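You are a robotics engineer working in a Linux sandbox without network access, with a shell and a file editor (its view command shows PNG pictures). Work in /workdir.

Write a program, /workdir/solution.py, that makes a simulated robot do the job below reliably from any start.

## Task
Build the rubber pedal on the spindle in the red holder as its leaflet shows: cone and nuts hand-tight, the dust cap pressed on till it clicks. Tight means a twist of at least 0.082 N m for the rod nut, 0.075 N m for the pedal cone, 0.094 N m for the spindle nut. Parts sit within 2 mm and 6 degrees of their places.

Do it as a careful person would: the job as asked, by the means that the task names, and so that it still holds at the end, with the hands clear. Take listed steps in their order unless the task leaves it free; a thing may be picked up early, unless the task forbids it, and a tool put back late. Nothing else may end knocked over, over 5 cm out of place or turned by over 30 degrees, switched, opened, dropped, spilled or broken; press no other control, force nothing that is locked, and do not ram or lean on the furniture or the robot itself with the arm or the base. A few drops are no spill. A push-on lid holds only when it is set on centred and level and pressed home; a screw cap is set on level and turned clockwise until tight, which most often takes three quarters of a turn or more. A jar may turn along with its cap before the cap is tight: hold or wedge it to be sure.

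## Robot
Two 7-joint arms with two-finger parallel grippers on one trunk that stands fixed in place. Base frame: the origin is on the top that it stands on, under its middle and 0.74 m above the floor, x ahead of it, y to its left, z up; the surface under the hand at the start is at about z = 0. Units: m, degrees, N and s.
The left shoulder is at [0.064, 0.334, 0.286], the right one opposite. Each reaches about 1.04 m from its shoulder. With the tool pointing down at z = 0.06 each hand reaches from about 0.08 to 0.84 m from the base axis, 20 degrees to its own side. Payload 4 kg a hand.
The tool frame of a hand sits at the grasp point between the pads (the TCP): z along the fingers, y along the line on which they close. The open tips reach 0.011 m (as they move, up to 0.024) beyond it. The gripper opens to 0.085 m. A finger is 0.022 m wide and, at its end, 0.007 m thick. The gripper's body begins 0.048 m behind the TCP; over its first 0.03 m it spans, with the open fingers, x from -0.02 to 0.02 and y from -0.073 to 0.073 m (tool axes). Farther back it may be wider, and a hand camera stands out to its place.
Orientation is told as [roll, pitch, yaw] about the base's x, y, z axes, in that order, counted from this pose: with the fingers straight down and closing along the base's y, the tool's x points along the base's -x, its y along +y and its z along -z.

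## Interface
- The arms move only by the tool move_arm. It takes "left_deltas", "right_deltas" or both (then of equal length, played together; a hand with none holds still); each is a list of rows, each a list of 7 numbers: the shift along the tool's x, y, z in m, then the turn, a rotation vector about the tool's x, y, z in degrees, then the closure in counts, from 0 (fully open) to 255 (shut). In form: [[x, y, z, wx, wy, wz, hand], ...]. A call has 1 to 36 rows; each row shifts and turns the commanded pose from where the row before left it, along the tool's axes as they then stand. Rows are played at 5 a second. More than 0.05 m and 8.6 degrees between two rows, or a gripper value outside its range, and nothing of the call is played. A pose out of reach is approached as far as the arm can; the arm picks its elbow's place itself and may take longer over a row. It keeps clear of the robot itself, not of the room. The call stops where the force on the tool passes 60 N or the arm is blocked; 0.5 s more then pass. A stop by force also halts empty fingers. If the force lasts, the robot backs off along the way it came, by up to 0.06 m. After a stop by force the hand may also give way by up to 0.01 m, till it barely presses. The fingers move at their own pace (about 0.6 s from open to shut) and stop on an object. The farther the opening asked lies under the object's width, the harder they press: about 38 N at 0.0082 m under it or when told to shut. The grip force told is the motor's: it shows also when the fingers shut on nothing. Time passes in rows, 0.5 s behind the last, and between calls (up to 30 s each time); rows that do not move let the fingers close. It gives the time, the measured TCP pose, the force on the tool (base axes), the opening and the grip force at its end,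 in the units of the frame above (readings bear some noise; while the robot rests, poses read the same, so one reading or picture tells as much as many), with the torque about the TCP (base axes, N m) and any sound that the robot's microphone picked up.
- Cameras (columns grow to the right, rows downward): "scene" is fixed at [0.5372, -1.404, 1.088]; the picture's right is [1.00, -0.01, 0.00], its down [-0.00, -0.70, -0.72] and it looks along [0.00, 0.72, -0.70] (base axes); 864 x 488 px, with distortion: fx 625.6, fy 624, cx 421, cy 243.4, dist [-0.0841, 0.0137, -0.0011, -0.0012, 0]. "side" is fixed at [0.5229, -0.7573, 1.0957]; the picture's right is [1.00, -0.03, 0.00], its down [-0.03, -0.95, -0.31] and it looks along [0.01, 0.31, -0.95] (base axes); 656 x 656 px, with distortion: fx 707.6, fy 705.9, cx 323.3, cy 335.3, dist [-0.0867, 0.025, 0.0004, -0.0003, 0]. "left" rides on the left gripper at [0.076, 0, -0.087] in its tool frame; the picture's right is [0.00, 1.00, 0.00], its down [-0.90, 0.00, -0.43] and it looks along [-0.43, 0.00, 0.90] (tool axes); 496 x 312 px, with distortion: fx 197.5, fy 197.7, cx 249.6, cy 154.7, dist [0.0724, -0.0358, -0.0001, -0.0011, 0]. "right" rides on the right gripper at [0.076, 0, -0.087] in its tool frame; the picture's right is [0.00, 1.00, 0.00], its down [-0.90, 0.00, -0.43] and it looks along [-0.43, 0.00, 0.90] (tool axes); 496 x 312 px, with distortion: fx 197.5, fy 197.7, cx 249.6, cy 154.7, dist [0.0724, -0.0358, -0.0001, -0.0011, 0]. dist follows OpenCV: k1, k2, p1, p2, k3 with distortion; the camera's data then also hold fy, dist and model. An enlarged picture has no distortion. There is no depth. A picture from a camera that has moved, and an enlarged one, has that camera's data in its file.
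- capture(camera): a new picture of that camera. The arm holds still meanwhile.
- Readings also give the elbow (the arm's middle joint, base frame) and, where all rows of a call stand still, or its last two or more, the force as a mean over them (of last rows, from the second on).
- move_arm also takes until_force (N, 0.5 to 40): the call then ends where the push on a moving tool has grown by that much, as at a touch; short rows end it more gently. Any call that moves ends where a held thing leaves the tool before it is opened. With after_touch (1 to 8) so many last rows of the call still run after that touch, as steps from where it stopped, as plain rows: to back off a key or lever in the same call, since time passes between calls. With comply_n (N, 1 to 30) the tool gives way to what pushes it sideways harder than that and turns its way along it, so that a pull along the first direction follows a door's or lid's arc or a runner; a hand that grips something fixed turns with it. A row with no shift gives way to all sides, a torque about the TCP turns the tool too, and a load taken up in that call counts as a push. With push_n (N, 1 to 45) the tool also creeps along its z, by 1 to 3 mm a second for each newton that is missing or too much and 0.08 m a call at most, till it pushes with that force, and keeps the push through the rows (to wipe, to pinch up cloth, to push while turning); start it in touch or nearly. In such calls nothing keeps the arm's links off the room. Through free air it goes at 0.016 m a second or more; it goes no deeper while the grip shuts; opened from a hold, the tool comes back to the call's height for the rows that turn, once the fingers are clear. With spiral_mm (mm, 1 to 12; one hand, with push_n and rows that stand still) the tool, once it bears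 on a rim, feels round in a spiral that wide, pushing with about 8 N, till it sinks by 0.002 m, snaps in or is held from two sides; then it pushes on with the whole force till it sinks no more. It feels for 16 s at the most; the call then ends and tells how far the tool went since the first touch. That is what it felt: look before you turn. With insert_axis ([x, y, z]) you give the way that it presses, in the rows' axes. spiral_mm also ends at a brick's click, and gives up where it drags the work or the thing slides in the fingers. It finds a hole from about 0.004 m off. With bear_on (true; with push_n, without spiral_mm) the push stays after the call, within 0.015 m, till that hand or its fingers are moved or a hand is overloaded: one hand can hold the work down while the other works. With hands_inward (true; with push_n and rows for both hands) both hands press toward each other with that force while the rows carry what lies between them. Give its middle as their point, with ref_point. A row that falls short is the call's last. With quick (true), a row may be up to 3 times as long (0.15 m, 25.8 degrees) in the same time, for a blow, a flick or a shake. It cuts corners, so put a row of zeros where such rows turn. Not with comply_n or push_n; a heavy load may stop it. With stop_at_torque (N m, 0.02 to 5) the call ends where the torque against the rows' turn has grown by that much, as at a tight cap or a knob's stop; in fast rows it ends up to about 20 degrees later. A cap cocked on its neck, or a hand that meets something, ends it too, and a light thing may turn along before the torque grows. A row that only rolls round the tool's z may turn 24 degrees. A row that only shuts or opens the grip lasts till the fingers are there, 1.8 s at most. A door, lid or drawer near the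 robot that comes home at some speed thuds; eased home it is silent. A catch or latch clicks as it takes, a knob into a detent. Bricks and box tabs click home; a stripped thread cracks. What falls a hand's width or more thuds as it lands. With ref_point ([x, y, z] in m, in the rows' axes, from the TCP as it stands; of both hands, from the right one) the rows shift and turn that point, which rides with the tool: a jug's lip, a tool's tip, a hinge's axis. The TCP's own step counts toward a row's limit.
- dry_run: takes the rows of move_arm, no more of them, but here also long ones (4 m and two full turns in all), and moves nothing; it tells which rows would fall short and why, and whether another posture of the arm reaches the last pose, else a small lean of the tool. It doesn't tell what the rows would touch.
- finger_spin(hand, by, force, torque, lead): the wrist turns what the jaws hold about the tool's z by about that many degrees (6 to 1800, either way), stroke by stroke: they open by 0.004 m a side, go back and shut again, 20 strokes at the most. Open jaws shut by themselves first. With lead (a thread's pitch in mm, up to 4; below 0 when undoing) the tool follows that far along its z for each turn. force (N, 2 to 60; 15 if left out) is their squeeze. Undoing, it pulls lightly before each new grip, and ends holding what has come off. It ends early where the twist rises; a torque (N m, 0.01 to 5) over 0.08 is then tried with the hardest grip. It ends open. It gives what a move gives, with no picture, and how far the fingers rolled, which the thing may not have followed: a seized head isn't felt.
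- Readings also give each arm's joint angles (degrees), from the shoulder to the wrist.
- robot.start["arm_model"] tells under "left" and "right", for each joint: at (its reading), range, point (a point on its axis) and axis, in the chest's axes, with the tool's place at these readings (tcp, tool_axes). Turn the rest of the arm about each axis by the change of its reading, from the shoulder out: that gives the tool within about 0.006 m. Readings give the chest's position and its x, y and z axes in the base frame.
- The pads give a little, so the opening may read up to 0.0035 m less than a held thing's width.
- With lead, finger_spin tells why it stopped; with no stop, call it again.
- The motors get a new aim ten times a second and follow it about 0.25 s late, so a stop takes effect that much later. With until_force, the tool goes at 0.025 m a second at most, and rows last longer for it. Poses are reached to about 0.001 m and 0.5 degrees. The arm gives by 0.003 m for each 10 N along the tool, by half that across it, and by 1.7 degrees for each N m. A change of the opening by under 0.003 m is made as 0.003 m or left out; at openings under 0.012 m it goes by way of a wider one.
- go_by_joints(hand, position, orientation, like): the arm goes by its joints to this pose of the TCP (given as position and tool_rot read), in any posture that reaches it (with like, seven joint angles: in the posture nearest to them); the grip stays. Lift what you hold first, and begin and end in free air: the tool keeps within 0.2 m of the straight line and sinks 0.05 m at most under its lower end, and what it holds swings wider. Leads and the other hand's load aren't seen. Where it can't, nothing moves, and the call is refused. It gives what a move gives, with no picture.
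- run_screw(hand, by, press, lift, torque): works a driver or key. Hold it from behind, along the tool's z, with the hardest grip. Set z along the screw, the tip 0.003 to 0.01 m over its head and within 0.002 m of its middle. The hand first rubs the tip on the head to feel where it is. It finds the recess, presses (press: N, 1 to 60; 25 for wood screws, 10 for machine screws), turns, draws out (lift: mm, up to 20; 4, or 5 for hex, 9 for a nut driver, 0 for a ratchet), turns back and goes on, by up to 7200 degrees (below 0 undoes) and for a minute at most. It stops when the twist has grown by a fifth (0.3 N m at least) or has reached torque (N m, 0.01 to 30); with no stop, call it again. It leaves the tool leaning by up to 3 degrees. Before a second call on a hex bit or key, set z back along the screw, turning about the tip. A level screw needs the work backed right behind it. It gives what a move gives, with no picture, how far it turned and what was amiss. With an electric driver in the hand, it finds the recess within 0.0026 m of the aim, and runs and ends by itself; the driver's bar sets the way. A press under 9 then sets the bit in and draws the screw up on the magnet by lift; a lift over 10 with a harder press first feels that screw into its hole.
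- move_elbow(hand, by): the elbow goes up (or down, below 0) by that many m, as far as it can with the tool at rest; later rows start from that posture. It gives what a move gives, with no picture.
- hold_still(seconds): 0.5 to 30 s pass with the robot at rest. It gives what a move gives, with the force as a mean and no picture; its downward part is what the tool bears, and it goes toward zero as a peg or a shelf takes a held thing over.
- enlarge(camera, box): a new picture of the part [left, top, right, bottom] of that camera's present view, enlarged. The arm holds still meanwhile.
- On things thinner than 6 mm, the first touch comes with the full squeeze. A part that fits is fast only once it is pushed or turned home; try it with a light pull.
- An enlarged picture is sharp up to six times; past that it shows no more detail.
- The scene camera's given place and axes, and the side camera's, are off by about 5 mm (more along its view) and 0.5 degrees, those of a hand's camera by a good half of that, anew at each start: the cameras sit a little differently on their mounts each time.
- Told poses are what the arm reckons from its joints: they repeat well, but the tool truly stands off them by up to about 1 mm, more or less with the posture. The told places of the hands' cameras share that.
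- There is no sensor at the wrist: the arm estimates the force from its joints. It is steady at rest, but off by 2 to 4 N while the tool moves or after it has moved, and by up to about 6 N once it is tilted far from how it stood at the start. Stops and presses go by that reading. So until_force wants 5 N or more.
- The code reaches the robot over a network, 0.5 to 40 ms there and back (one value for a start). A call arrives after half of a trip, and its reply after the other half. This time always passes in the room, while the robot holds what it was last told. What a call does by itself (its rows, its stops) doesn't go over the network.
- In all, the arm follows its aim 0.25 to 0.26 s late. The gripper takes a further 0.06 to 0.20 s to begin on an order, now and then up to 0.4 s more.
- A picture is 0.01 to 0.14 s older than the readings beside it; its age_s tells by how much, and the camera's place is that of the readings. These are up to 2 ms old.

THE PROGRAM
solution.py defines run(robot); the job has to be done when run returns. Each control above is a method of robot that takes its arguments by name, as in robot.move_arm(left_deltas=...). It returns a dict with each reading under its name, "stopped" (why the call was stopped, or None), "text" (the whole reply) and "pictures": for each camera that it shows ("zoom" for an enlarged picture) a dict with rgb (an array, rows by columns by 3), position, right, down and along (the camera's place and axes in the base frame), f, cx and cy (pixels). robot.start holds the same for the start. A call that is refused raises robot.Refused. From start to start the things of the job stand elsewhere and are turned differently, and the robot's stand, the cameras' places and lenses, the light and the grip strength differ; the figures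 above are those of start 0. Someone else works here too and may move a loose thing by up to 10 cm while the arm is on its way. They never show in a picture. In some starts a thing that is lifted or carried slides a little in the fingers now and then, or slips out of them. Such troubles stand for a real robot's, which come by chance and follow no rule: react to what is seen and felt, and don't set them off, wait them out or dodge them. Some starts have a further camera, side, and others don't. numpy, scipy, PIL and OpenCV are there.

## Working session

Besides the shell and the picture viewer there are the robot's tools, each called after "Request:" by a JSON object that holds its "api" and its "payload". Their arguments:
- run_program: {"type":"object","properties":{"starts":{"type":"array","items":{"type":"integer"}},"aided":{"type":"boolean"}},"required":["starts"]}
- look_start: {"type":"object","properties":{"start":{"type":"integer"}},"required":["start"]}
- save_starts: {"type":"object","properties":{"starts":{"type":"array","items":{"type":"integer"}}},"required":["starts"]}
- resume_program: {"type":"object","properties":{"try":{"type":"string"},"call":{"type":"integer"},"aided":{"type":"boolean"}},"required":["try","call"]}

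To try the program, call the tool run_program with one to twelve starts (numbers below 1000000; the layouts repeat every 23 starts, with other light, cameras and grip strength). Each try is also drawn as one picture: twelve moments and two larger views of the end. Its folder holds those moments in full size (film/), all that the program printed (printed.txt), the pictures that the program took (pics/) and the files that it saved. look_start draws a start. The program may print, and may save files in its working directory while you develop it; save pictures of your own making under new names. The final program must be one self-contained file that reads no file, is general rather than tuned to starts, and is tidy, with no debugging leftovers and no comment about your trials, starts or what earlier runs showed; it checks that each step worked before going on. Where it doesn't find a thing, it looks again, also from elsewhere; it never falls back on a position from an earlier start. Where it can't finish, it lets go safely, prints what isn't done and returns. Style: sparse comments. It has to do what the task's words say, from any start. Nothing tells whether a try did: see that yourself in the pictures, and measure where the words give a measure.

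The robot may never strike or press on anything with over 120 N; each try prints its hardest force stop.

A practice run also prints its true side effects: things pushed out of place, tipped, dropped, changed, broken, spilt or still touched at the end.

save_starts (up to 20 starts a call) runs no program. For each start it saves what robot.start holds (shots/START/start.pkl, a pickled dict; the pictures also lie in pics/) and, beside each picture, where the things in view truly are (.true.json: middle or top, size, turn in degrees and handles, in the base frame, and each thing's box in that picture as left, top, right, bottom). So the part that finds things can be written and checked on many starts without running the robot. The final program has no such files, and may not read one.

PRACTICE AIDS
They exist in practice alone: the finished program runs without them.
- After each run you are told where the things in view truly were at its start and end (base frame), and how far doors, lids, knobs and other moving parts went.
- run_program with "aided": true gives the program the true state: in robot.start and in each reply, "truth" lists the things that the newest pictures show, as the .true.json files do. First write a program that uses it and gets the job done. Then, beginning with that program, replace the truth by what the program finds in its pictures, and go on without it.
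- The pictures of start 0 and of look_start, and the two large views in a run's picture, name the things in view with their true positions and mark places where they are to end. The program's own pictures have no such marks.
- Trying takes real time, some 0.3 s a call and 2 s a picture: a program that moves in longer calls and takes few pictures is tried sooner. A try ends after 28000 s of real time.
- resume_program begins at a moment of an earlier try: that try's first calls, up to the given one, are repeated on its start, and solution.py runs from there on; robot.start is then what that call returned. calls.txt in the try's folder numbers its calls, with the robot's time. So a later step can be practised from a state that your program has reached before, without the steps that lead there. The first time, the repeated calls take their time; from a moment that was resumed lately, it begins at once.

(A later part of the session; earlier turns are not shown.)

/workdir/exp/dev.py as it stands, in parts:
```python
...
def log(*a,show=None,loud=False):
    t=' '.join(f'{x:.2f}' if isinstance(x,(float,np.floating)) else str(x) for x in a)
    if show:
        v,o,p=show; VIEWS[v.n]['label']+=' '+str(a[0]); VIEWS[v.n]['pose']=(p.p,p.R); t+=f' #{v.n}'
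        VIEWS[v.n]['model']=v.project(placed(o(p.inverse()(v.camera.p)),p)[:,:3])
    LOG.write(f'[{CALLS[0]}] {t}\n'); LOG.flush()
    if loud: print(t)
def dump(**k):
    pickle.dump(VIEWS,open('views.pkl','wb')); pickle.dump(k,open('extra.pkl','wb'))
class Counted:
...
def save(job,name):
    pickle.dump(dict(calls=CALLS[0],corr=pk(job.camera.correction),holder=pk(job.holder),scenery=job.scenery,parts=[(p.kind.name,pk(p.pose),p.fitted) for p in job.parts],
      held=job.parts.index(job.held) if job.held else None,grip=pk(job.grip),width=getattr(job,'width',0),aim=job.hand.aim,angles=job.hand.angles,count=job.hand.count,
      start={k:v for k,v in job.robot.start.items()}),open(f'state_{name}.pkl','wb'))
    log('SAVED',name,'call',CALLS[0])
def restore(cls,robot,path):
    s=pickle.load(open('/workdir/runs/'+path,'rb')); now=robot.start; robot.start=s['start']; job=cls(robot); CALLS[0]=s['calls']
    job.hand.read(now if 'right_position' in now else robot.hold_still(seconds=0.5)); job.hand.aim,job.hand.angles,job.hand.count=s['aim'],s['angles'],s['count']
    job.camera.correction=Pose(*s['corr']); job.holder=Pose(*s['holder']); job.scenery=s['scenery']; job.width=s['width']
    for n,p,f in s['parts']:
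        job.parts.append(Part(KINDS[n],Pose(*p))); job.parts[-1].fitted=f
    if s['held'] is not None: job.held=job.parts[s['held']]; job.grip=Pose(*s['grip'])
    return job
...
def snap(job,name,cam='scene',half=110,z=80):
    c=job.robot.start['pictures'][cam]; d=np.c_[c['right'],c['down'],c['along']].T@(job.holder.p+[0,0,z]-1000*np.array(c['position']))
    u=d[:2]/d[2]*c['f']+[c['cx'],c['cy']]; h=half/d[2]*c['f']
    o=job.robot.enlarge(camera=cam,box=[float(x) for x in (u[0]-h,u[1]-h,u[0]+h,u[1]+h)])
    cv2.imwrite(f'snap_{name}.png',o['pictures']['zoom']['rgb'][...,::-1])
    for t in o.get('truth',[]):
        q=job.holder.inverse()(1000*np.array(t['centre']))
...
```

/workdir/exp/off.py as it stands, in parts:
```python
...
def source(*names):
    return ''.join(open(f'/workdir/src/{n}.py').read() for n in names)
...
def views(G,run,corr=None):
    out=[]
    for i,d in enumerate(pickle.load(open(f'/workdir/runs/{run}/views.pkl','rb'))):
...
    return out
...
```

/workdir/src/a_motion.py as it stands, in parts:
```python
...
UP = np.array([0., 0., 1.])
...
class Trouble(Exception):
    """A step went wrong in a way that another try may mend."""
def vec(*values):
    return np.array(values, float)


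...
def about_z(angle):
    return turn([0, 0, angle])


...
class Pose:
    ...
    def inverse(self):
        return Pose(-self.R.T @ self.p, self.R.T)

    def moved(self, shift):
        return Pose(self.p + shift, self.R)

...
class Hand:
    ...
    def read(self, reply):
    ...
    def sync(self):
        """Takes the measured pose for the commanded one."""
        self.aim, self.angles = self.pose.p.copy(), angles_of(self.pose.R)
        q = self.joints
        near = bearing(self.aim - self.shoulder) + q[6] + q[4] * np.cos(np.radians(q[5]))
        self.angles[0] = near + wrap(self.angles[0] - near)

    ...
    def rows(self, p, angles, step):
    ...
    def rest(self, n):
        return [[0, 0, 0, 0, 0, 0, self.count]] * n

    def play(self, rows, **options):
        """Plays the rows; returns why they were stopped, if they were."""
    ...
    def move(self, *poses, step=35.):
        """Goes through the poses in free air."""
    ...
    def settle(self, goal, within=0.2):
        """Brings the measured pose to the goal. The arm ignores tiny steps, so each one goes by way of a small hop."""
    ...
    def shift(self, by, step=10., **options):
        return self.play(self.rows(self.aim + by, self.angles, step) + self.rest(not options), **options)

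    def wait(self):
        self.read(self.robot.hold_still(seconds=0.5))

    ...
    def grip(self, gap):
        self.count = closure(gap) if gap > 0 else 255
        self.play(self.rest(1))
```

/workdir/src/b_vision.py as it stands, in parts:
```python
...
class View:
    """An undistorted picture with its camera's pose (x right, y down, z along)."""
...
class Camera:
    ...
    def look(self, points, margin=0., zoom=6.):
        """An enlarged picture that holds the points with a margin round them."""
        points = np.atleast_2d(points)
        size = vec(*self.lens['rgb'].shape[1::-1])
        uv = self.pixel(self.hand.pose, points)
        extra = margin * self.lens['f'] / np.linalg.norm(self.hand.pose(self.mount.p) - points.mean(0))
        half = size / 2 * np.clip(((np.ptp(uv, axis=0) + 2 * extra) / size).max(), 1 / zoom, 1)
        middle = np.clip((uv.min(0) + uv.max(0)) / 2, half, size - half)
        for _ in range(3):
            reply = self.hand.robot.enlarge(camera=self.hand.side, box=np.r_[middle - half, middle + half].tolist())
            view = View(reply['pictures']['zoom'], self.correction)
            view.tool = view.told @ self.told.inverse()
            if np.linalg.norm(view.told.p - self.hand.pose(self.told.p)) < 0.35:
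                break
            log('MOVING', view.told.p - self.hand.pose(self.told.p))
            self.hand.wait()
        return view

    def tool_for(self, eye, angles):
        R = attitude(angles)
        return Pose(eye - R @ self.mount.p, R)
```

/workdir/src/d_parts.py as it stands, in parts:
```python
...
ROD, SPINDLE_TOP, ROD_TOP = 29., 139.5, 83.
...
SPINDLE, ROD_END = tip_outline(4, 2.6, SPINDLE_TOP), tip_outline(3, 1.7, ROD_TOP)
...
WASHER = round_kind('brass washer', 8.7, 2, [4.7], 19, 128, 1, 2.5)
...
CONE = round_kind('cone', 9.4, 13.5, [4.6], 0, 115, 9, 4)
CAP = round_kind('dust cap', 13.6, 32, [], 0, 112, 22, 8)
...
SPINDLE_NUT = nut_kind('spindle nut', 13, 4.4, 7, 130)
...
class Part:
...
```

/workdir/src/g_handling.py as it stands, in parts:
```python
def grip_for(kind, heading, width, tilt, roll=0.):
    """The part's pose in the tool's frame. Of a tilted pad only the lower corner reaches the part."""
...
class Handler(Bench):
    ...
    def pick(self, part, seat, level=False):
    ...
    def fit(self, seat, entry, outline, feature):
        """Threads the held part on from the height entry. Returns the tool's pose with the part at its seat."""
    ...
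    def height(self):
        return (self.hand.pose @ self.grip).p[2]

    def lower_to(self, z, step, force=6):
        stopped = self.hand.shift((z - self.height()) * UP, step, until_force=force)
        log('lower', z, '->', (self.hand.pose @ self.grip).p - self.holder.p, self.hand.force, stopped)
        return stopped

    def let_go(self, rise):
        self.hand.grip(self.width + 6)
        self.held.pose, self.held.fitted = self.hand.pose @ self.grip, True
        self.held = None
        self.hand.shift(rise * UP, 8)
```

```bash
cd /workdir && cat src/g_handling.py exp/dev.py exp/e5.py exp/e9.py exp/e10.py; cat dv.sh vw.py exp/off.py
```

```text
def grip_for(kind, heading, width, tilt, roll=0.):
    """The part's pose in the tool's frame. Of a tilted pad only the lower corner reaches the part."""
    s, c = np.sin(np.radians(tilt)), np.cos(np.radians(tilt))
    if kind.depth < 22 * s:
        x, back = kind.depth / (2 * s) - 11, kind.depth / (2 * c)
    else:
        x, back = 0., (kind.depth - 11 * s) / c
    R = attitude([heading, tilt, roll])
    return Pose(kind.pinch * UP - R @ [x, 0, tip_reach(width) - back], R).inverse()


class Handler(Bench):
    """Picks parts up and sets them on the pedal."""

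    def sight(self, part, heading=None):
        """Measures a loose part from above."""
        kind = part.kind
        self.overlook(part.top, 185, heading)
        view = self.camera.look(part.pose(kind.hull), 12)
        pose, share = spot(view, kind.outline, part.pose, 8, [1, 1, 0.3, 0.1, 0.1, 3 * bool(kind.period)])
        log('sight', kind.name, pose.p, pose.yaw, share, show=(view, kind.outline, pose))
        if share < 0.45:
            raise Trouble(f'the {kind.name} is not where it was')
        part.pose = pose
        return view

    def seatings(self, kind, grip, width, seat):
        """The ways to hold the part at its seat: cost, the part's pose, and how far above it the hand must let go."""
        space, options = Space(self.hand, self.obstacles(), width + 6), []
        for yaw in np.arange(0, 360, kind.period or 15):
            pose = seat @ Pose([0, 0, 0], about_z(yaw))
            tool = pose @ grip.inverse()
            if not (self.hand.reaches(tool, 4) and self.hand.reaches(Pose(tool.p + (160 - seat.p[2]) * UP, tool.R), 4)):
                continue
            for above in (0, 2, 4, 6, 9, 12, 15, 18, 22, 26, 30, 35, 40, 45):
                room = space.clearance(tool.moved(above * UP))
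                if room > 1.5:
                    twist = abs(self.hand.posture(tool)[2])
                    options.append((2 * above + 3 * max(0, 4 - room) + twist / 15 + max(0, twist - 120) / 3, pose, above))
                    break
        return sorted(options, key=lambda o: o[0])

    def plan_grip(self, part, seat, level=False):
        """The best way to take the part: its pose in the tool's frame, and the width between the pads."""
        kind, options = part.kind, []
        for (heading, width), tilt, roll in itertools.product(kind.holds, range(0, 55, 5), (0, -4, 4, -8, 8, -12, 12)):
            grip = grip_for(kind, heading, width, tilt, roll)
            tool = part.pose @ grip.inverse()
            if (roll == 0 or kind is OUTER_PLATE) and self.hand.reaches(tool, 3) and self.hand.reaches(tool.moved(30 * UP), 3):
                twist = abs(self.hand.posture(tool)[2])
                cost = abs(tilt - kind.tilt) + 8 * abs(roll) + twist / 20 + max(0, twist - 130) / 3 + 40 * (width < 6)
                options.append((cost + 60 * (level and tilt > 0), grip, width, tool))
        best, spaces = (np.inf,), {}
        for cost, grip, width, tool in sorted(options, key=lambda o: o[0]):
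            if cost >= best[0]:
                break
            if width not in spaces:
                spaces[width] = Space(self.hand, self.obstacles([part]), width + 11)
            room = min(spaces[width].clearance(tool), 2 * spaces[width].clearance(tool.moved(30 * UP)) - 4)
            cost += 4 * max(0, 9 - room)
            if room > 1 and cost < best[0]:
                if seat is not None and not level:
                    cost += min((o[0] for o in self.seatings(kind, grip, width, seat)), default=np.inf)
                best = min(best, (cost, grip, width, room), key=lambda o: o[0])
        if best[0] == np.inf:
            raise Trouble(f'the {kind.name} cannot be reached')
        log('grip', kind.name, best[0], angles_of((part.pose @ best[1].inverse()).R), best[2], 'room', best[3])
        return best[1:3]

    def pick(self, part, seat, level=False):
        hand, kind = self.hand, part.kind
        grip, width = self.plan_grip(part, seat, level)
        hand.grip(width + 11)
        above = self.sight(part, angles_of((part.pose @ grip.inverse()).R)[0])
        lift = (kind.height - kind.pinch + kind.depth + 10) * UP
        self.travel((part.pose @ grip.inverse()).moved(lift))
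        view = self.camera.look(part.pose(kind.hull), 5)
        near, share = spot(view, kind.outline, part.pose, 2, [1, 1, 0.3, 0.1, 0.1, 2 * bool(kind.period)])
        log('hover', near.p - part.pose.p, share, show=(view, kind.outline, near))
        if share < 0.35:
            raise Trouble(f'the {kind.name} has been moved')
        start = Pose((near.p + part.pose.p) / 2, near.R)
        part.pose, share = fit_pose([above, view], kind.outline, start, [1, 1, 1, 0.1, 0.1, 2 * bool(kind.period)])
        log('both', part.pose.p, part.pose.yaw, share)
        tool = part.pose @ grip.inverse()
        hand.settle(tool.moved(lift), 0.35)
        if hand.shift(tool.p - hand.pose.p, 4, until_force=8):
            raise Trouble(f'the hand met something on its way to the {kind.name}')
        log('at', tool.inverse()(hand.pose.p))
        before = hand.pose
        hand.grip(max(width - 10, 0))
        log('gap', hand.gap, hand.squeeze, hand.force)
        if not width - 4.5 < hand.gap < width + 2.5:
            raise Trouble(f'the {kind.name} was not gripped')
        self.held, self.width, self.grip = part, width, before.inverse() @ part.pose
        self.grip.p[1] -= self.grip(kind.pinch * UP)[1]
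        hand.shift((35 if kind is REFLECTOR else 14) * UP, 3)
        self.check_grip()

    def check_grip(self):
        """Measures how the part sits in the fingers."""
        hand, kind = self.hand, self.held.kind
        view = self.camera.look((hand.pose @ self.grip)(kind.hull), 5)
        pivot, expected = kind.pinch * UP, view.tool @ self.grip
        pose, score = search(view, kind.outline, expected, lattice(steps(1.5, 0.25), steps(0.5, 0.25), [0]) @ view.tool.R.T, 2.)
        pose, share = fit_pose([view], kind.outline, pose, [1, 0.4, 0.02, 0.3, 0.3, 0.7], pivot, (4, 3, 2.5, 2), view.tool.R)
        loose, _ = fit_pose([view], kind.outline, pose, [3, 0.4, 3, 0.3, 2, 0.7], pivot, (4, 3, 2.5, 2), view.tool.R)
        grip = view.tool.inverse() @ pose
        log('held', grip(pivot) - self.grip(pivot), Rotation.from_matrix(grip.R @ self.grip.R.T).as_rotvec(degrees=True), score, share,
            hand.gap, 'loose', (view.tool.inverse() @ loose)(pivot) - grip(pivot), angle_of(loose.R.T @ pose.R), show=(view, kind.outline, pose))
        self.grip = grip

    def fit(self, seat, entry, outline, feature):
        """Threads the held part on from the height entry. Returns the tool's pose with the part at its seat."""
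        hand, kind = self.hand, self.held.kind
        options = self.seatings(kind, self.grip, self.width, seat)
        if not options:
            raise Trouble(f'the {kind.name} cannot be set on as it is held')
        _, pose, above = options[0]
        tool = pose @ self.grip.inverse()
        log('seat', angles_of(tool.R), above)
        points = placed(outline(300 * UP), feature)[:, :3]
        self.travel(self.lookout(tool.R, points))
        view = self.camera.look(points, 5)
        seen, share = spot(view, outline, feature, 2.5, [1, 1, 0.3, 0, 0, 2 * (kind in (OUTER_PLATE, REFLECTOR))])
        log('target', seen.p - feature.p, wrap(seen.yaw - feature.yaw), share, show=(view, outline, seen))
        pose = seen @ feature.inverse() @ pose
        hover = pose.moved((max(entry, 0) + 5 - pose.p[2]) * UP)
        self.travel((hover @ self.grip.inverse()).moved(6 * UP))
        self.check_grip()
        hand.settle(hover @ self.grip.inverse())
        log('settled', (hand.pose @ self.grip).p - hover.p)
        return pose, above

    def lookout(self, R, points):
        """A pose of the tool from which the camera sees the points past the load, as steeply as may be."""
        space, middle = self.space(), points.mean(0)
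        load = self.grip(self.held.kind.hull)
        blind = self.camera.pixel(Pose([0, 0, 0]), np.vstack([load, finger_points(self.hand.gap)]))
        heading = angles_of(R)[0]
        for out, aside, up in sorted(lattice(range(0, 90, 10), (0, -25, 25, -50, 50), range(125, 290, 15)),
                                     key=lambda o: np.hypot(o[0], o[1]) + o[2] / 4):
            eye = middle + about_z(heading) @ [out, aside, up]
            tool = Pose(eye - R @ self.camera.mount.p, R)
            uv = self.camera.pixel(tool, points[::4])
            if uv[:, 1].min() > 12 and np.linalg.norm(uv[:, None] - blind, axis=2).min() > 10:
                if self.hand.reaches(tool, 2) and space.clearance(tool) > 15 and space.lowest(tool) > 105:
                    return tool
        raise Trouble('the pedal cannot be seen past the part')

    def height(self):
        return (self.hand.pose @ self.grip).p[2]

    def lower_to(self, z, step, force=6):
        stopped = self.hand.shift((z - self.height()) * UP, step, until_force=force)
        log('lower', z, '->', (self.hand.pose @ self.grip).p - self.holder.p, self.hand.force, stopped)
        return stopped

    def let_go(self, rise):
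        self.hand.grip(self.width + 6)
        self.held.pose, self.held.fitted = self.hand.pose @ self.grip, True
        self.held = None
        self.hand.shift(rise * UP, 8)


import pickle, time, sys, os
np.set_printoptions(suppress=True,precision=2,linewidth=200)
VIEWS=[]; SHOWN=[]; LABEL=['']; CALLS=[0]; ROBOT=[None]
_look=Camera.look
def _dev_look(self,*a,**k):
    v=_look(self,*a,**k); v.label=LABEL[0]; v.gap=self.hand.gap; v.q=self.hand.joints
    VIEWS.append(dict(rgb=v.rgb,f=v.f,cx=v.centre[0],cy=v.centre[1],position=v.told.p/1000,right=v.told.R[:,0],down=v.told.R[:,1],along=v.told.R[:,2],label=v.label,gap=v.gap,q=v.q,p=v.tool.p,R=v.tool.R,cp=self.correction.p,cR=self.correction.R))
    v.n=len(VIEWS)-1
    return v
Camera.look=_dev_look
LOG=open('log.txt','w')
def log(*a,show=None,loud=False):
    t=' '.join(f'{x:.2f}' if isinstance(x,(float,np.floating)) else str(x) for x in a)
    if show:
        v,o,p=show; VIEWS[v.n]['label']+=' '+str(a[0]); VIEWS[v.n]['pose']=(p.p,p.R); t+=f' #{v.n}'
        VIEWS[v.n]['model']=v.project(placed(o(p.inverse()(v.camera.p)),p)[:,:3])
    LOG.write(f'[{CALLS[0]}] {t}\n'); LOG.flush()
    if loud: print(t)
def dump(**k):
    pickle.dump(VIEWS,open('views.pkl','wb')); pickle.dump(k,open('extra.pkl','wb'))
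class Counted:
    def __init__(s,r): s.r=r; s.start=r.start; s.Refused=r.Refused; s.truth={}; s.last=None
    def __getattr__(s,n):
        f=getattr(s.r,n)
        def g(**k):
            CALLS[0]+=1; o=f(**k); s.last=o if 'time_s' in o else s.last
            for l in o['text'].splitlines():
                if any(w in l.lower() for w in ('sound','microphone','click','thud','crack','left the tool')): log('TEXT',l)
            return o
        return g
KINDS={k.name:k for k in list(globals().values()) if isinstance(k,Kind)}
def pk(p): return None if p is None else (p.p,p.R)
def save(job,name):
    pickle.dump(dict(calls=CALLS[0],corr=pk(job.camera.correction),holder=pk(job.holder),scenery=job.scenery,parts=[(p.kind.name,pk(p.pose),p.fitted) for p in job.parts],
      held=job.parts.index(job.held) if job.held else None,grip=pk(job.grip),width=getattr(job,'width',0),aim=job.hand.aim,angles=job.hand.angles,count=job.hand.count,
      start={k:v for k,v in job.robot.start.items()}),open(f'state_{name}.pkl','wb'))
    log('SAVED',name,'call',CALLS[0])
def restore(cls,robot,path):
    s=pickle.load(open('/workdir/runs/'+path,'rb')); now=robot.start; robot.start=s['start']; job=cls(robot); CALLS[0]=s['calls']
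    job.hand.read(now if 'right_position' in now else robot.hold_still(seconds=0.5)); job.hand.aim,job.hand.angles,job.hand.count=s['aim'],s['angles'],s['count']
    job.camera.correction=Pose(*s['corr']); job.holder=Pose(*s['holder']); job.scenery=s['scenery']; job.width=s['width']
    for n,p,f in s['parts']:
        job.parts.append(Part(KINDS[n],Pose(*p))); job.parts[-1].fitted=f
    if s['held'] is not None: job.held=job.parts[s['held']]; job.grip=Pose(*s['grip'])
    return job
TRUE={'dust seal':SEAL,'pedal ball race':RACE,'inner plate':INNER_PLATE,'pedal barrel':BARREL,'tread block':BLOCK,'pedal reflector':REFLECTOR,'outer plate':OUTER_PLATE,'race cup':CUP,'brass washer':WASHER,'rod nut':ROD_NUT,'pedal cone':CONE,'spindle nut':SPINDLE_NUT}
def from_truth(job):
    for t in job.robot.start['truth']:
        k=TRUE.get(t['name'])
        if k: job.parts.append(Part(k,Pose([1000*t['centre'][0],1000*t['centre'][1],k.rest],about_z(t['yaw']))))
def snap(job,name,cam='scene',half=110,z=80):
    c=job.robot.start['pictures'][cam]; d=np.c_[c['right'],c['down'],c['along']].T@(job.holder.p+[0,0,z]-1000*np.array(c['position']))
    u=d[:2]/d[2]*c['f']+[c['cx'],c['cy']]; h=half/d[2]*c['f']
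    o=job.robot.enlarge(camera=cam,box=[float(x) for x in (u[0]-h,u[1]-h,u[0]+h,u[1]+h)])
    cv2.imwrite(f'snap_{name}.png',o['pictures']['zoom']['rgb'][...,::-1])
    for t in o.get('truth',[]):
        q=job.holder.inverse()(1000*np.array(t['centre']))
        if np.linalg.norm(q[:2])<50 and (q[2]>100 or "all" in name): log('  true',t['name'],q.round(1),t['foot_top_z'],'yaw',wrap(t['yaw']-job.holder.yaw),'tilt',t['tilt'])
def brief(o): return ' | '.join(l for l in o['text'].splitlines() if not l.startswith(('left_','chest','right_joint','right_elbow','right_pos','right_tool','right_ft','truth')))
def run(robot):
    robot=Counted(robot); job=Handler(robot)
    try:
        job.park_left_hand(); job.find_holder(); job.calibrate()
        log('cal',job.camera.correction.p,Rotation.from_matrix(job.camera.correction.R).as_rotvec(degrees=True),job.holder.p,job.holder.yaw)
        from_truth(job); save(job,'cal')
        def one(kind): return min((p for p in job.parts if p.kind is kind and not p.fitted),key=lambda p:p.pose.p[0])
        for kind in (SEAL,RACE,INNER_PLATE,BARREL):
            LABEL[0]=kind.name
            part=one(kind); seat=job.holder.moved(kind.seat*UP)
            job.pick(part,seat)
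            pose,above=job.fit(seat,SPINDLE_TOP,SPINDLE,job.holder)
            if job.lower_to(SPINDLE_TOP-6,1): raise Trouble('hit')
            job.lower_to(kind.seat+above+4,3); job.lower_to(kind.seat+above-(above==0)*3,1)
            snap(job,kind.name+'0')
            job.let_go(60); part.pose=pose
            job.check=job.camera.look(pose(kind.hull),8)
            snap(job,kind.name+'1'); save(job,kind.name)
    except Trouble as e: log('TROUBLE',e,loud=True)
    finally: dump()
def run(robot):
    robot=Counted(robot); job=restore(Handler,robot,'008_start0/state_barrel.pkl'); hand=job.hand
    def spin(name,by,n,torque,axis,heading):
        for i in range(n):
            o=hand.read(robot.finger_spin(hand='right',by=by,lead=1.0,torque=torque)); hand.sync()
            log(brief(o)); log(angles_of(hand.pose.R),(hand.pose@job.grip).p-axis.p)
            snap(job,f'{name}{i+1}',half=50,z=115)
            if o['stopped'] or o['fingers rolled']<by-10: break
    try:
        for p in job.parts:
            if p.fitted: p.pose.p[2]=p.kind.seat
        def one(kind): return min((p for p in job.parts if p.kind is kind and not p.fitted),key=lambda p:p.pose.p[0])
        blocks=[]
        for side in (0,180):
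            kind=BLOCK; LABEL[0]=kind.name; part=one(kind)
            seat=job.holder@Pose(ROD*toward(side)+kind.seat*UP,about_z(side))
            job.pick(part,seat)
            pose,above=job.fit(seat,121,ROD_END,seat.moved(-3*UP))
            if job.lower_to(121-6,1): raise Trouble('hit')
            job.lower_to(kind.seat+above+4,3); job.lower_to(kind.seat+above-(above==0)*3,1)
            job.let_go(60); part.pose=pose; blocks.append(part)
            save(job,f'block{side}')
        for k,b in enumerate(blocks):
            kind=REFLECTOR; LABEL[0]=kind.name; part=one(kind)
            seat=b.pose@Pose([9.2,0,11])
            job.pick(part,seat)
            pose,above=job.fit(seat,107,block_top_outline,b.pose)
            job.lower_to(105,1); hand.shift(-2*b.pose.R[:,0],1); log('in',b.pose.inverse()((hand.pose@job.grip).p),hand.force)
            job.lower_to(99,1); log('in',b.pose.inverse()((hand.pose@job.grip).p),hand.force)
            if job.height()>101.5: raise Trouble('hit')
            hand.shift(1*b.pose.R[:,0]-UP,1)
            job.lower_to(kind.seat+above,2)
            job.let_go(30); part.pose=pose
            job.camera.look(pose(kind.hull),8)
            snap(job,f'all refl{k}'); save(job,f'refl{k}')
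        kind=OUTER_PLATE; LABEL[0]=kind.name; part=one(kind); seat=job.holder.moved(kind.seat*UP)
        job.pick(part,seat)
        pose,above=job.fit(seat,SPINDLE_TOP,rods_outline,job.holder.moved(38*UP))
        job.lower_to(126,3); job.hand.settle(pose.moved(18*UP)@job.grip.inverse())
        job.lower_to(kind.seat+above-(above==0)*3,1)
        job.let_go(60); part.pose=pose
        save(job,f'outer')
        for side in (0,180):
            kind=ROD_NUT; LABEL[0]=kind.name; part=one(kind)
            seat=job.holder@Pose(ROD*toward(side)+kind.seat*UP,about_z(15))
            job.pick(part,seat,True)
            pose,above=job.fit(seat,121,ROD_END,seat.moved(-72*UP))
            job.lower_to(113,1); spin('nut',1800,3,0.11,pose,0)
            job.let_go(60); part.pose=pose; save(job,f'nut{side}')
        for kind,z in ((CUP,107),(RACE,112),(CONE,125)):
            LABEL[0]=kind.name; part=one(kind); seat=job.holder.moved(z*UP); kind.tilt=0
            job.pick(part,seat,kind is CONE)
            pose,above=job.fit(seat,SPINDLE_TOP,SPINDLE,job.holder)
            if job.lower_to(SPINDLE_TOP-3,1): raise Trouble('hit')
            for z in np.arange(SPINDLE_TOP-6,z+above-4,-3):
                if job.lower_to(z,1) or job.height()>z+2.5: break
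            snap(job,kind.name+'0',half=50,z=115)
            if kind is CONE:
                save(job,'cone_on'); spin('cone',1800,6,0.1,pose,0)
            job.let_go(60); part.pose=pose
            job.camera.look(pose(kind.hull),8)
            snap(job,kind.name+'1',half=50,z=115); save(job,kind.name)
    except Trouble as e: log('TROUBLE',e,loud=True)
    finally: dump()
def run(robot):
    robot=Counted(robot); job=restore(Handler,robot,'012_start0/state_nut0.pkl'); hand=job.hand
    def one(kind): return min((p for p in job.parts if p.kind is kind and not p.fitted),key=lambda p:p.pose.p[0])
    def spin(name,by,n,torque,axis):
        for i in range(n):
            t=robot.last['time_s']; h=hand.angles[0]
            o=hand.read(robot.finger_spin(hand='right',by=by,lead=1.0,torque=torque)); hand.sync()
            log('spin',by,o['fingers rolled'],o['strokes'],o['time_s']-t,o['stopped'],hand.angles-[h,0,0],(hand.pose@job.grip).p-axis.p)
            hand.play(hand.rows(hand.aim,vec(h,0,0),10)+hand.rest(1))
            if o['stopped']: break
        snap(job,name,half=50,z=115)
    try:
        hand.play(hand.rows(hand.aim,vec(0,0,0),10)+hand.rest(1))
        seat=job.holder@Pose(ROD*toward(0)+110*UP,about_z(15))
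        hand.grip(19.5); T=Pose(seat.p+(2+tip_reach(19))*UP,attitude([0,0,0]))
        hand.move(T,step=5); hand.settle(T)
        job.grip=T.inverse()@seat; hand.shift(2.5*UP)
        for by in (90,180): spin('nut',by,1,0.11,seat)
        spin('nut',720,4,0.11,seat)
        hand.shift(60*UP,8)
        for kind,z in ((CUP,107),(RACE,112),(CONE,125)):
            LABEL[0]=kind.name; part=one(kind); seat=job.holder.moved(z*UP); kind.tilt=0
            job.pick(part,seat,kind is CONE)
            pose,above=job.fit(seat,SPINDLE_TOP,SPINDLE,job.holder)
            if job.lower_to(SPINDLE_TOP-3,1): raise Trouble('hit')
            for z in np.arange(SPINDLE_TOP-6,z+above-4,-3):
                if job.lower_to(z,1) or job.height()>z+2.5: break
            snap(job,kind.name+'0',half=50,z=115)
            if kind is CONE:
                save(job,'cone_on'); spin('cone',720,14,0.1,pose)
            job.let_go(60); part.pose=pose
            job.camera.look(pose(kind.hull),8)
            snap(job,kind.name+'1',half=50,z=115); save(job,kind.name)
    except Trouble as e: log('TROUBLE',e,loud=True)
    finally: dump()
#!/bin/bash
cat src/*.py exp/dev.py exp/$1.py > /workdir/solution.py; python3 -m py_compile solution.py
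import pickle,sys,cv2,numpy as np,glob
def load(run): return pickle.load(open(glob.glob(f'/workdir/runs/{run}*/views.pkl')[0],'rb'))
def sheet(ims,cols,out='/workdir/tmp/m1.png',scale=1.0,labels=None):
    ims=[cv2.resize(i,None,fx=scale,fy=scale,interpolation=cv2.INTER_AREA if scale<1 else cv2.INTER_CUBIC) for i in ims]
    h=max(i.shape[0] for i in ims); w=max(i.shape[1] for i in ims)
    M=np.zeros(((len(ims)+cols-1)//cols*h,cols*w,3),np.uint8)
    for k,i in enumerate(ims):
        i=np.ascontiguousarray(i if i.ndim==3 else np.dstack([i]*3))
        if labels: cv2.putText(i,str(labels[k]),(3,13),0,0.45,(255,255,0),1,cv2.LINE_AA)
        M[(k//cols)*h:(k//cols)*h+i.shape[0],(k%cols)*w:(k%cols)*w+i.shape[1]]=i
    cv2.imwrite(out,M[...,::-1])
def drawn(v,gamma=0.8):
    im=np.ascontiguousarray(((v['rgb']/255.)**gamma*255).astype(np.uint8))
    for u in v.get('model',[]):
        if np.abs(u).max()<2000: cv2.circle(im,(int(u[0]*16),int(u[1]*16)),10,(0,255,255),-1,cv2.LINE_AA,4)
    return im
if __name__=='__main__':
    V=load(sys.argv[1])
    if len(sys.argv)==2: print([(i,v['label']) for i,v in enumerate(V)])
    else:
        idx=[i for i in eval(sys.argv[2]) if i<len(V)]; sheet([drawn(V[i]) for i in idx],int(sys.argv[3]),scale=float(sys.argv[4]) if len(sys.argv)>4 else 1,labels=[f"{i} {V[i]['label']}" for i in idx],out=sys.argv[5] if len(sys.argv)>5 else '/workdir/tmp/m1.png')
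# offline helpers
import pickle, sys, numpy as np, cv2
sys.path.insert(0,'/workdir')
from vw import sheet
def source(*names):
    return ''.join(open(f'/workdir/src/{n}.py').read() for n in names)
np.set_printoptions(suppress=True,precision=2,linewidth=200)
def views(G,run,corr=None):
    out=[]
    for i,d in enumerate(pickle.load(open(f'/workdir/runs/{run}/views.pkl','rb'))):
        v=G['View'](d,corr or G['Pose'](d['cp'],d['cR'])); v.tool=G['Pose'](d['p'],d['R']); v.label=d['label']; v.gap=d['gap']; v.n=i; v.q=d['q']; out.append(v)
    return out
def extra(run): return pickle.load(open(f'/workdir/runs/{run}/extra.pkl','rb'))
def draw(v,*models,scale=1):
    im=cv2.resize(v.rgb,None,fx=scale,fy=scale,interpolation=cv2.INTER_CUBIC)
    for m,c in zip(models,[(0,255,0),(0,200,255),(255,0,255),(255,255,0)]*3):
        for u in v.project(m[:,:3]):
            u=(u+0.5)*scale-0.5
            if np.all(np.abs(u)<5000): cv2.circle(im,(int(u[0]*16),int(u[1]*16)),14,c,-1,cv2.LINE_AA,4)
    return im
```

```bash
cd /workdir; ls runs; ls start0/pics; cat shots/0/*.true.json 2>/dev/null | head -c 1500; ls shots/0 shots/0/pics
```

```text
002_start0
003_start0
004_start0
005_start0
006_start0
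007_start1
007_start2
008_start0
009_start0
010_start0
011_start0
012_start0
013_start0
014_start0
015_start0
000_left.json
000_left.png
000_right.json
000_right.png
000_scene.json
000_scene.png
000_side.json
000_side.png
shots/0:
pics
start.pkl

shots/0/pics:
000_left.json
000_left.png
000_left.true.json
000_right.json
000_right.png
000_right.true.json
000_scene.json
000_scene.png
000_scene.true.json
000_side.json
000_side.png
000_side.true.json
```

View /workdir/start0/pics/000_side.png

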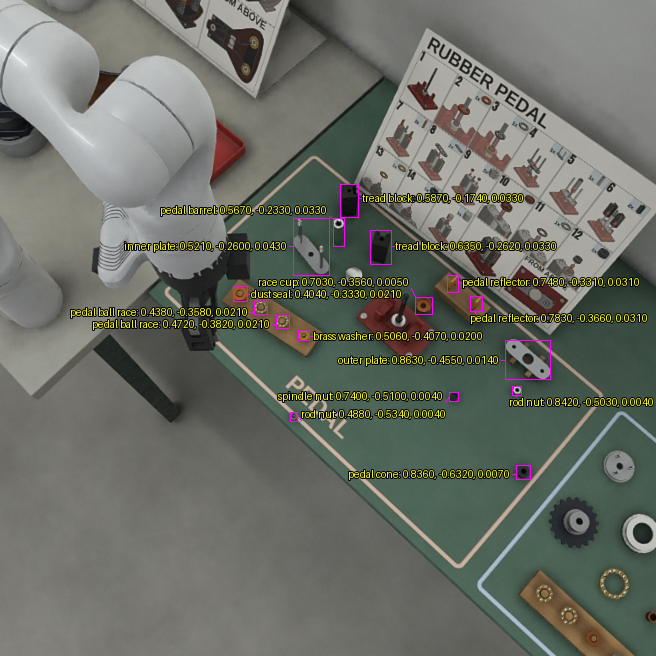

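```bash
cd /workdir && cat > tmp/t20.py <<'E'
from exp.off import *
G={}; exec(source('a_motion','b_vision','c_space','d_parts','e_bench'),G); globals().update(G)
for run in ('007_start1','007_start2','008_start0'):
    V=views(G,run)
    V=[v for v in V if v.label in ('','cal','calib')][:40]
    print(run,len(V),set(v.label for v in V))
    d=np.array([np.r_[(v.tool.inverse()@v.told).p, Rotation.from_matrix((v.tool.inverse()@v.told).R).as_rotvec(degrees=True)] for v in V])
    print(d.mean(0),d.std(0))
    print(np.array([v.told.p for v in V[2:8]]))
E
./py tmp/t20.py; cat runs/008_start0/log.txt | head -5; cat runs/015_start0/log.txt | grep -v MOVING | tail -32; tail -30 runs/015_start0/calls.txt | cut -c1-150
```

```text
007_start1 16 {'cal'}
[ 76.3    0.04 -86.12 -19.98 -19.94  88.34] [0.24 0.21 0.14 0.12 0.09 0.05]
[[ 662.6 -315.4  300.3]
 [ 662.6 -315.4  300.3]
 [ 701.1 -362.8  259.5]
 [ 701.1 -362.7  259.5]
 [ 622.7 -309.7  299.5]
 [ 622.7 -309.7  299.6]]
007_start2 16 {'cal'}
[ 76.33  -0.15 -86.26 -19.97 -19.93  88.3 ] [0.26 0.23 0.12 0.12 0.07 0.05]
[[ 657.3 -315.5  299.8]
 [ 657.2 -315.5  299.8]
 [ 696.  -361.1  260.3]
 [ 696.  -361.1  260.3]
 [ 617.6 -307.8  299.9]
 [ 617.7 -307.8  299.9]]
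008_start0 18 {''}
[ 76.3    0.03 -85.97 -19.99 -19.97  88.43] [0.3  0.28 0.17 0.07 0.06 0.03]
[[ 643.9 -413.5  264.7]
 [ 643.9 -413.4  264.6]
 [ 656.3 -385.3  299.6]
 [ 656.3 -385.3  299.6]
 [ 690.8 -434.7  265. ]
 [ 690.8 -434.8  265. ]]
[30] cal [2.7  1.05 1.66] [0.39 0.02 0.19] [ 657.48 -389.3    -0.05] -45.15
[30] SAVED cal call 30
[30] grip dust seal 25.36 [99. 25. -0.] 24 room 12.72
[33] sight dust seal [ 404.01 -333.59   18.92] -36.00 0.99 #18
[35] hover [ 0.32 -0.02 -0.01] 0.93 #19
[483] both [ 835.97 -632.22   -0.5 ] -120.00 0.89
[490] at [ 0.09 -0.22 -0.11]
[491] gap 18.70 28.90 [-0.1  1.6 -0.4]
[493] held [-0.58  0.01  0.  ] [-0.  0. -0.] 0.70 0.49 18.70 loose [-0.25 -0.05  0.32] 0.16 #14
[493] seat [-0.15 19.69 -0.19] 0
[500] target [ 0.02  0.01 -0.03] 0.00 0.93 #15
[502] held [-0.35 -0.11  0.  ] [-0.01  0.   -0.01] 0.63 0.38 18.70 loose [-1.03 -0.11  1.58] 1.28 #16
[508] settled [ 0.51  0.52 -0.71]
[509] lower 136.50 -> [  0.53   0.27 137.34] [-1.2  0.7  0.3] None
[510] lower 133.50 -> [ -0.28   0.12 131.03] [-2.5  0.1 -1. ] None
[511] lower 130.50 -> [ -0.29   0.07 131.53] [-2.9  0.2 -0.6] None
[512] lower 127.50 -> [ -0.23   0.07 129.33] [-2.8  0.2  0.8] None
[513] lower 124.50 -> [ -0.23   0.07 124.93] [-2.7  0.5  1. ] None
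[514] lower 121.50 -> [ -0.07   0.27 121.54] [-3.2  0.2  1.2] None
[515]   true outer plate [  0.2   0.6 109. ] [0.107, 0.11] yaw 0.15 tilt 0
[515]   true race cup [ -0.5  -0.1 112. ] [0.107, 0.118] yaw 75.15 tilt 0
[515]   true pedal ball race [ -1.3   0.6 114. ] [0.112, 0.117] yaw 17.15 tilt 0
[515]   true rod nut [ 28.4   0.7 114. ] [0.11, 0.118] yaw 123.15 tilt 0
[515]   true pedal cone [  0.2   0.6 129. ] [0.122, 0.136] yaw -60.85 tilt 1
[515] SAVED cone_on call 515
[516] spin 720 28.00 2 29.80 the grip shut on nothing [-40.64  13.9    5.6 ] [-1.92  3.11  0.6 ]
[518]   true outer plate [  0.2   0.6 109. ] [0.107, 0.11] yaw 0.15 tilt 0
[518]   true race cup [ -0.5  -0.1 112. ] [0.107, 0.118] yaw 75.15 tilt 0
[518]   true pedal ball race [ -1.3   0.6 114. ] [0.112, 0.117] yaw 17.15 tilt 0
[518]   true rod nut [ 28.4   0.7 114. ] [0.11, 0.118] yaw 123.15 tilt 0
[518]   true pedal cone [  0.2   0.6 124. ] [0.117, 0.131] yaw -132.85 tilt 0
[527]   true outer plate [  0.2   0.6 109. ] [0.107, 0.11] yaw 0.15 tilt 0
[527]   true race cup [ -0.5  -0.1 112. ] [0.107, 0.118] yaw 75.15 tilt 0
[527]   true pedal ball race [ -1.3   0.6 114. ] [0.112, 0.117] yaw 17.15 tilt 0
[527]   true rod nut [ 28.4   0.7 114. ] [0.11, 0.118] yaw 123.15 tilt 0
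[527]   true pedal cone [  0.2   0.6 124. ] [0.117, 0.131] yaw -132.85 tilt 0
[527] SAVED cone call 527
498 892.7 s hold_still
499 892.7 s enlarge
500 893.8 s hold_still
501 896.1 s move_arm
502 896.1 s enlarge
503 897.7 s move_arm
504 899.2 s move_arm
505 900.8 s move_arm
506 902.3 s move_arm
507 903.8 s move_arm
508 905.3 s move_arm
509 907.5 s move_arm
510 908.8 s move_arm
511 909.5 s move_arm
512 910.8 s move_arm
513 912.4 s move_arm
514 913.7 s move_arm
515 913.7 s enlarge
516 943.5 s finger_spin
517 945.4 s move_arm
518 945.4 s enlarge
519 946.4 s move_arm
520 948.7 s move_arm
521 948.7 s enlarge
522 949.7 s hold_still
523 949.8 s enlarge
524 950.8 s hold_still
525 950.8 s enlarge
526 951.8 s hold_still
527 951.8 s enlarge
```

```bash
cd /workdir && python3 - <<'E'
import re
s=open('src/b_vision.py').read()
a=s.index("        for _ in range(3):\n            reply = self.hand.robot.enlarge"); b=s.index("    def tool_for")
s=s[:a]+"""        reply = self.hand.robot.enlarge(camera=self.hand.side, box=np.r_[middle - half, middle + half].tolist())
        view = View(reply['pictures']['zoom'], self.correction)
        view.tool = self.hand.pose
        return view

"""+s[b:]
open('src/b_vision.py','w').write(s)
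E
cat > exp/e11.py <<'E'
def run(robot):
    robot=Counted(robot); job=restore(Handler,robot,'015_start0/state_cone.pkl'); hand=job.hand
    def one(kind): return min((p for p in job.parts if p.kind is kind and not p.fitted),key=lambda p:p.pose.p[0])
    def spin(name,by,n,torque,axis):
        for i in range(n):
            t=robot.last['time_s']; h=hand.angles[0]
            o=hand.read(robot.finger_spin(hand='right',by=by,lead=1.0,torque=torque)); hand.sync()
            log('spin',by,o['fingers rolled'],o['strokes'],o['time_s']-t,o['stopped'],hand.angles-[h,0,0],(hand.pose@job.grip).p-axis.p,hand.gap)
            hand.play(hand.rows(hand.aim,vec(h,0,0),10)+hand.rest(1))
            snap(job,name,half=50,z=115)
            if o['stopped']: break
    try:
        hand.wait(); hand.sync()
        hand.grip(28)
        seat=job.holder.moved(117*UP)
        job.grip=grip_for(CONE,0,18.8,0)
        T=Pose(seat.p,about_z(45))@job.grip.inverse()
        hand.move(T.moved(40*UP)); hand.move(T.moved(15*UP),step=5); hand.settle(T.moved(15*UP)); hand.shift(-15*UP,3)
        spin('cone',720,8,0.1,seat)
        hand.shift(60*UP,8)
        save(job,'cone')
        for kind,z in ((WASHER,128),(SPINDLE_NUT,130)):
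            LABEL[0]=kind.name; part=one(kind); seat=job.holder.moved(z*UP); kind.tilt=0
            job.pick(part,seat,kind is SPINDLE_NUT)
            pose,above=job.fit(seat,SPINDLE_TOP,SPINDLE,job.holder)
            if job.lower_to(SPINDLE_TOP-2,1): raise Trouble('hit')
            for z in np.arange(SPINDLE_TOP-4,z+above-4,-2):
                if job.lower_to(z,1) or job.height()>z+2.5: break
            snap(job,kind.name+'0',half=50,z=115)
            if kind is SPINDLE_NUT:
                save(job,'nut_on'); spin('nut',720,8,0.12,pose)
            job.let_go(60); part.pose=pose
            job.camera.look(pose(kind.hull),8)
            snap(job,kind.name+'1',half=50,z=115); save(job,kind.name)
        kind=CAP; part=Part(CAP,Pose([590,-309,0])); job.parts.append(part); LABEL[0]='cap'; seat=job.holder.moved(112*UP)
        job.pick(part,seat,True)
        pose,above=job.fit(seat,SPINDLE_TOP,SPINDLE,job.holder)
        save(job,'cap_over')
        job.lower_to(126,3)
        for z in np.arange(124,104,-2):
            if job.lower_to(z,1,30): break
            snap(job,'cap',half=50,z=115)
        job.let_go(60); snap(job,'cap1',half=50,z=115)
    except Trouble as e: log('TROUBLE',e,loud=True)
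    finally: dump()
E
./dv.sh e11
```

```text
(no output)
```

Request:
{"api": "resume_program", "payload": {"try": "015_start0", "call": 527, "aided": true}}

```text
start 0: the program ran to its end; ended at 1328 s after 101 calls; force stops 0; side effects: none; picture: runs/016_start0/film.png
truly, at the start (base frame, m): dust seal middle [0.404, -0.333, 0.021], turned -36.0 degrees; pedal ball race middle [0.438, -0.358, 0.021], turned -36.0 degrees; inner plate middle [0.521, -0.26, 0.043], turned -55.0 degrees; pedal barrel middle [0.567, -0.233, 0.033], turned -3.0 degrees; tread block middle [0.587, -0.174, 0.033], turned 4.0 degrees; tread block middle [0.635, -0.262, 0.033], turned 73.0 degrees; pedal reflector middle [0.748, -0.331, 0.031], turned -46.0 degrees; pedal reflector middle [0.783, -0.366, 0.031], turned -46.0 degrees; outer plate middle [0.863, -0.455, 0.014], turned -45.0 degrees; race cup middle [0.703, -0.356, 0.005], turned -46.0 degrees; pedal ball race middle [0.472, -0.382, 0.021], turned -36.0 degrees; brass washer middle [0.506, -0.407, 0.02], turned -36.0 degrees; rod nut middle [0.488, -0.534, 0.004], turned 63.0 degrees; rod nut middle [0.842, -0.503, 0.004], turned 98.0 degrees; pedal cone middle [0.836, -0.632, 0.007], turned -120.0 degrees; spindle nut middle [0.74, -0.51, 0.004], turned -163.0 degrees
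truly, at the end (base frame, m): inner plate middle [0.658, -0.389, 0.077], turned -45.0 degrees; pedal barrel middle [0.658, -0.389, 0.074], turned -14.0 degrees; tread block middle [0.679, -0.409, 0.074], turned -46.0 degrees; tread block middle [0.637, -0.368, 0.074], turned 135.0 degrees; pedal reflector middle [0.684, -0.415, 0.081], turned -46.0 degrees; pedal reflector middle [0.631, -0.362, 0.081], turned -45.0 degrees; outer plate middle [0.658, -0.389, 0.109], turned -45.0 degrees; race cup middle [0.657, -0.389, 0.112], turned 30.0 degrees; pedal ball race middle [0.657, -0.389, 0.114], turned -29.0 degrees; brass washer middle [0.658, -0.389, 0.129], turned -29.0 degrees; rod nut middle [0.678, -0.409, 0.114], turned 78.0 degrees; rod nut middle [0.842, -0.503, 0.004], turned 98.0 degrees; pedal cone middle [0.658, -0.389, 0.121], turned -125.0 degrees; spindle nut middle [0.658, -0.389, 0.133], turned -45.0 degrees; pedal dust cap middle [0.59, -0.309, 0.016], turned 106.0 degrees; short peg board middle [0.455, -0.37, 0.012], turned -36.0 degrees
TROUBLE the dust cap has been moved
```

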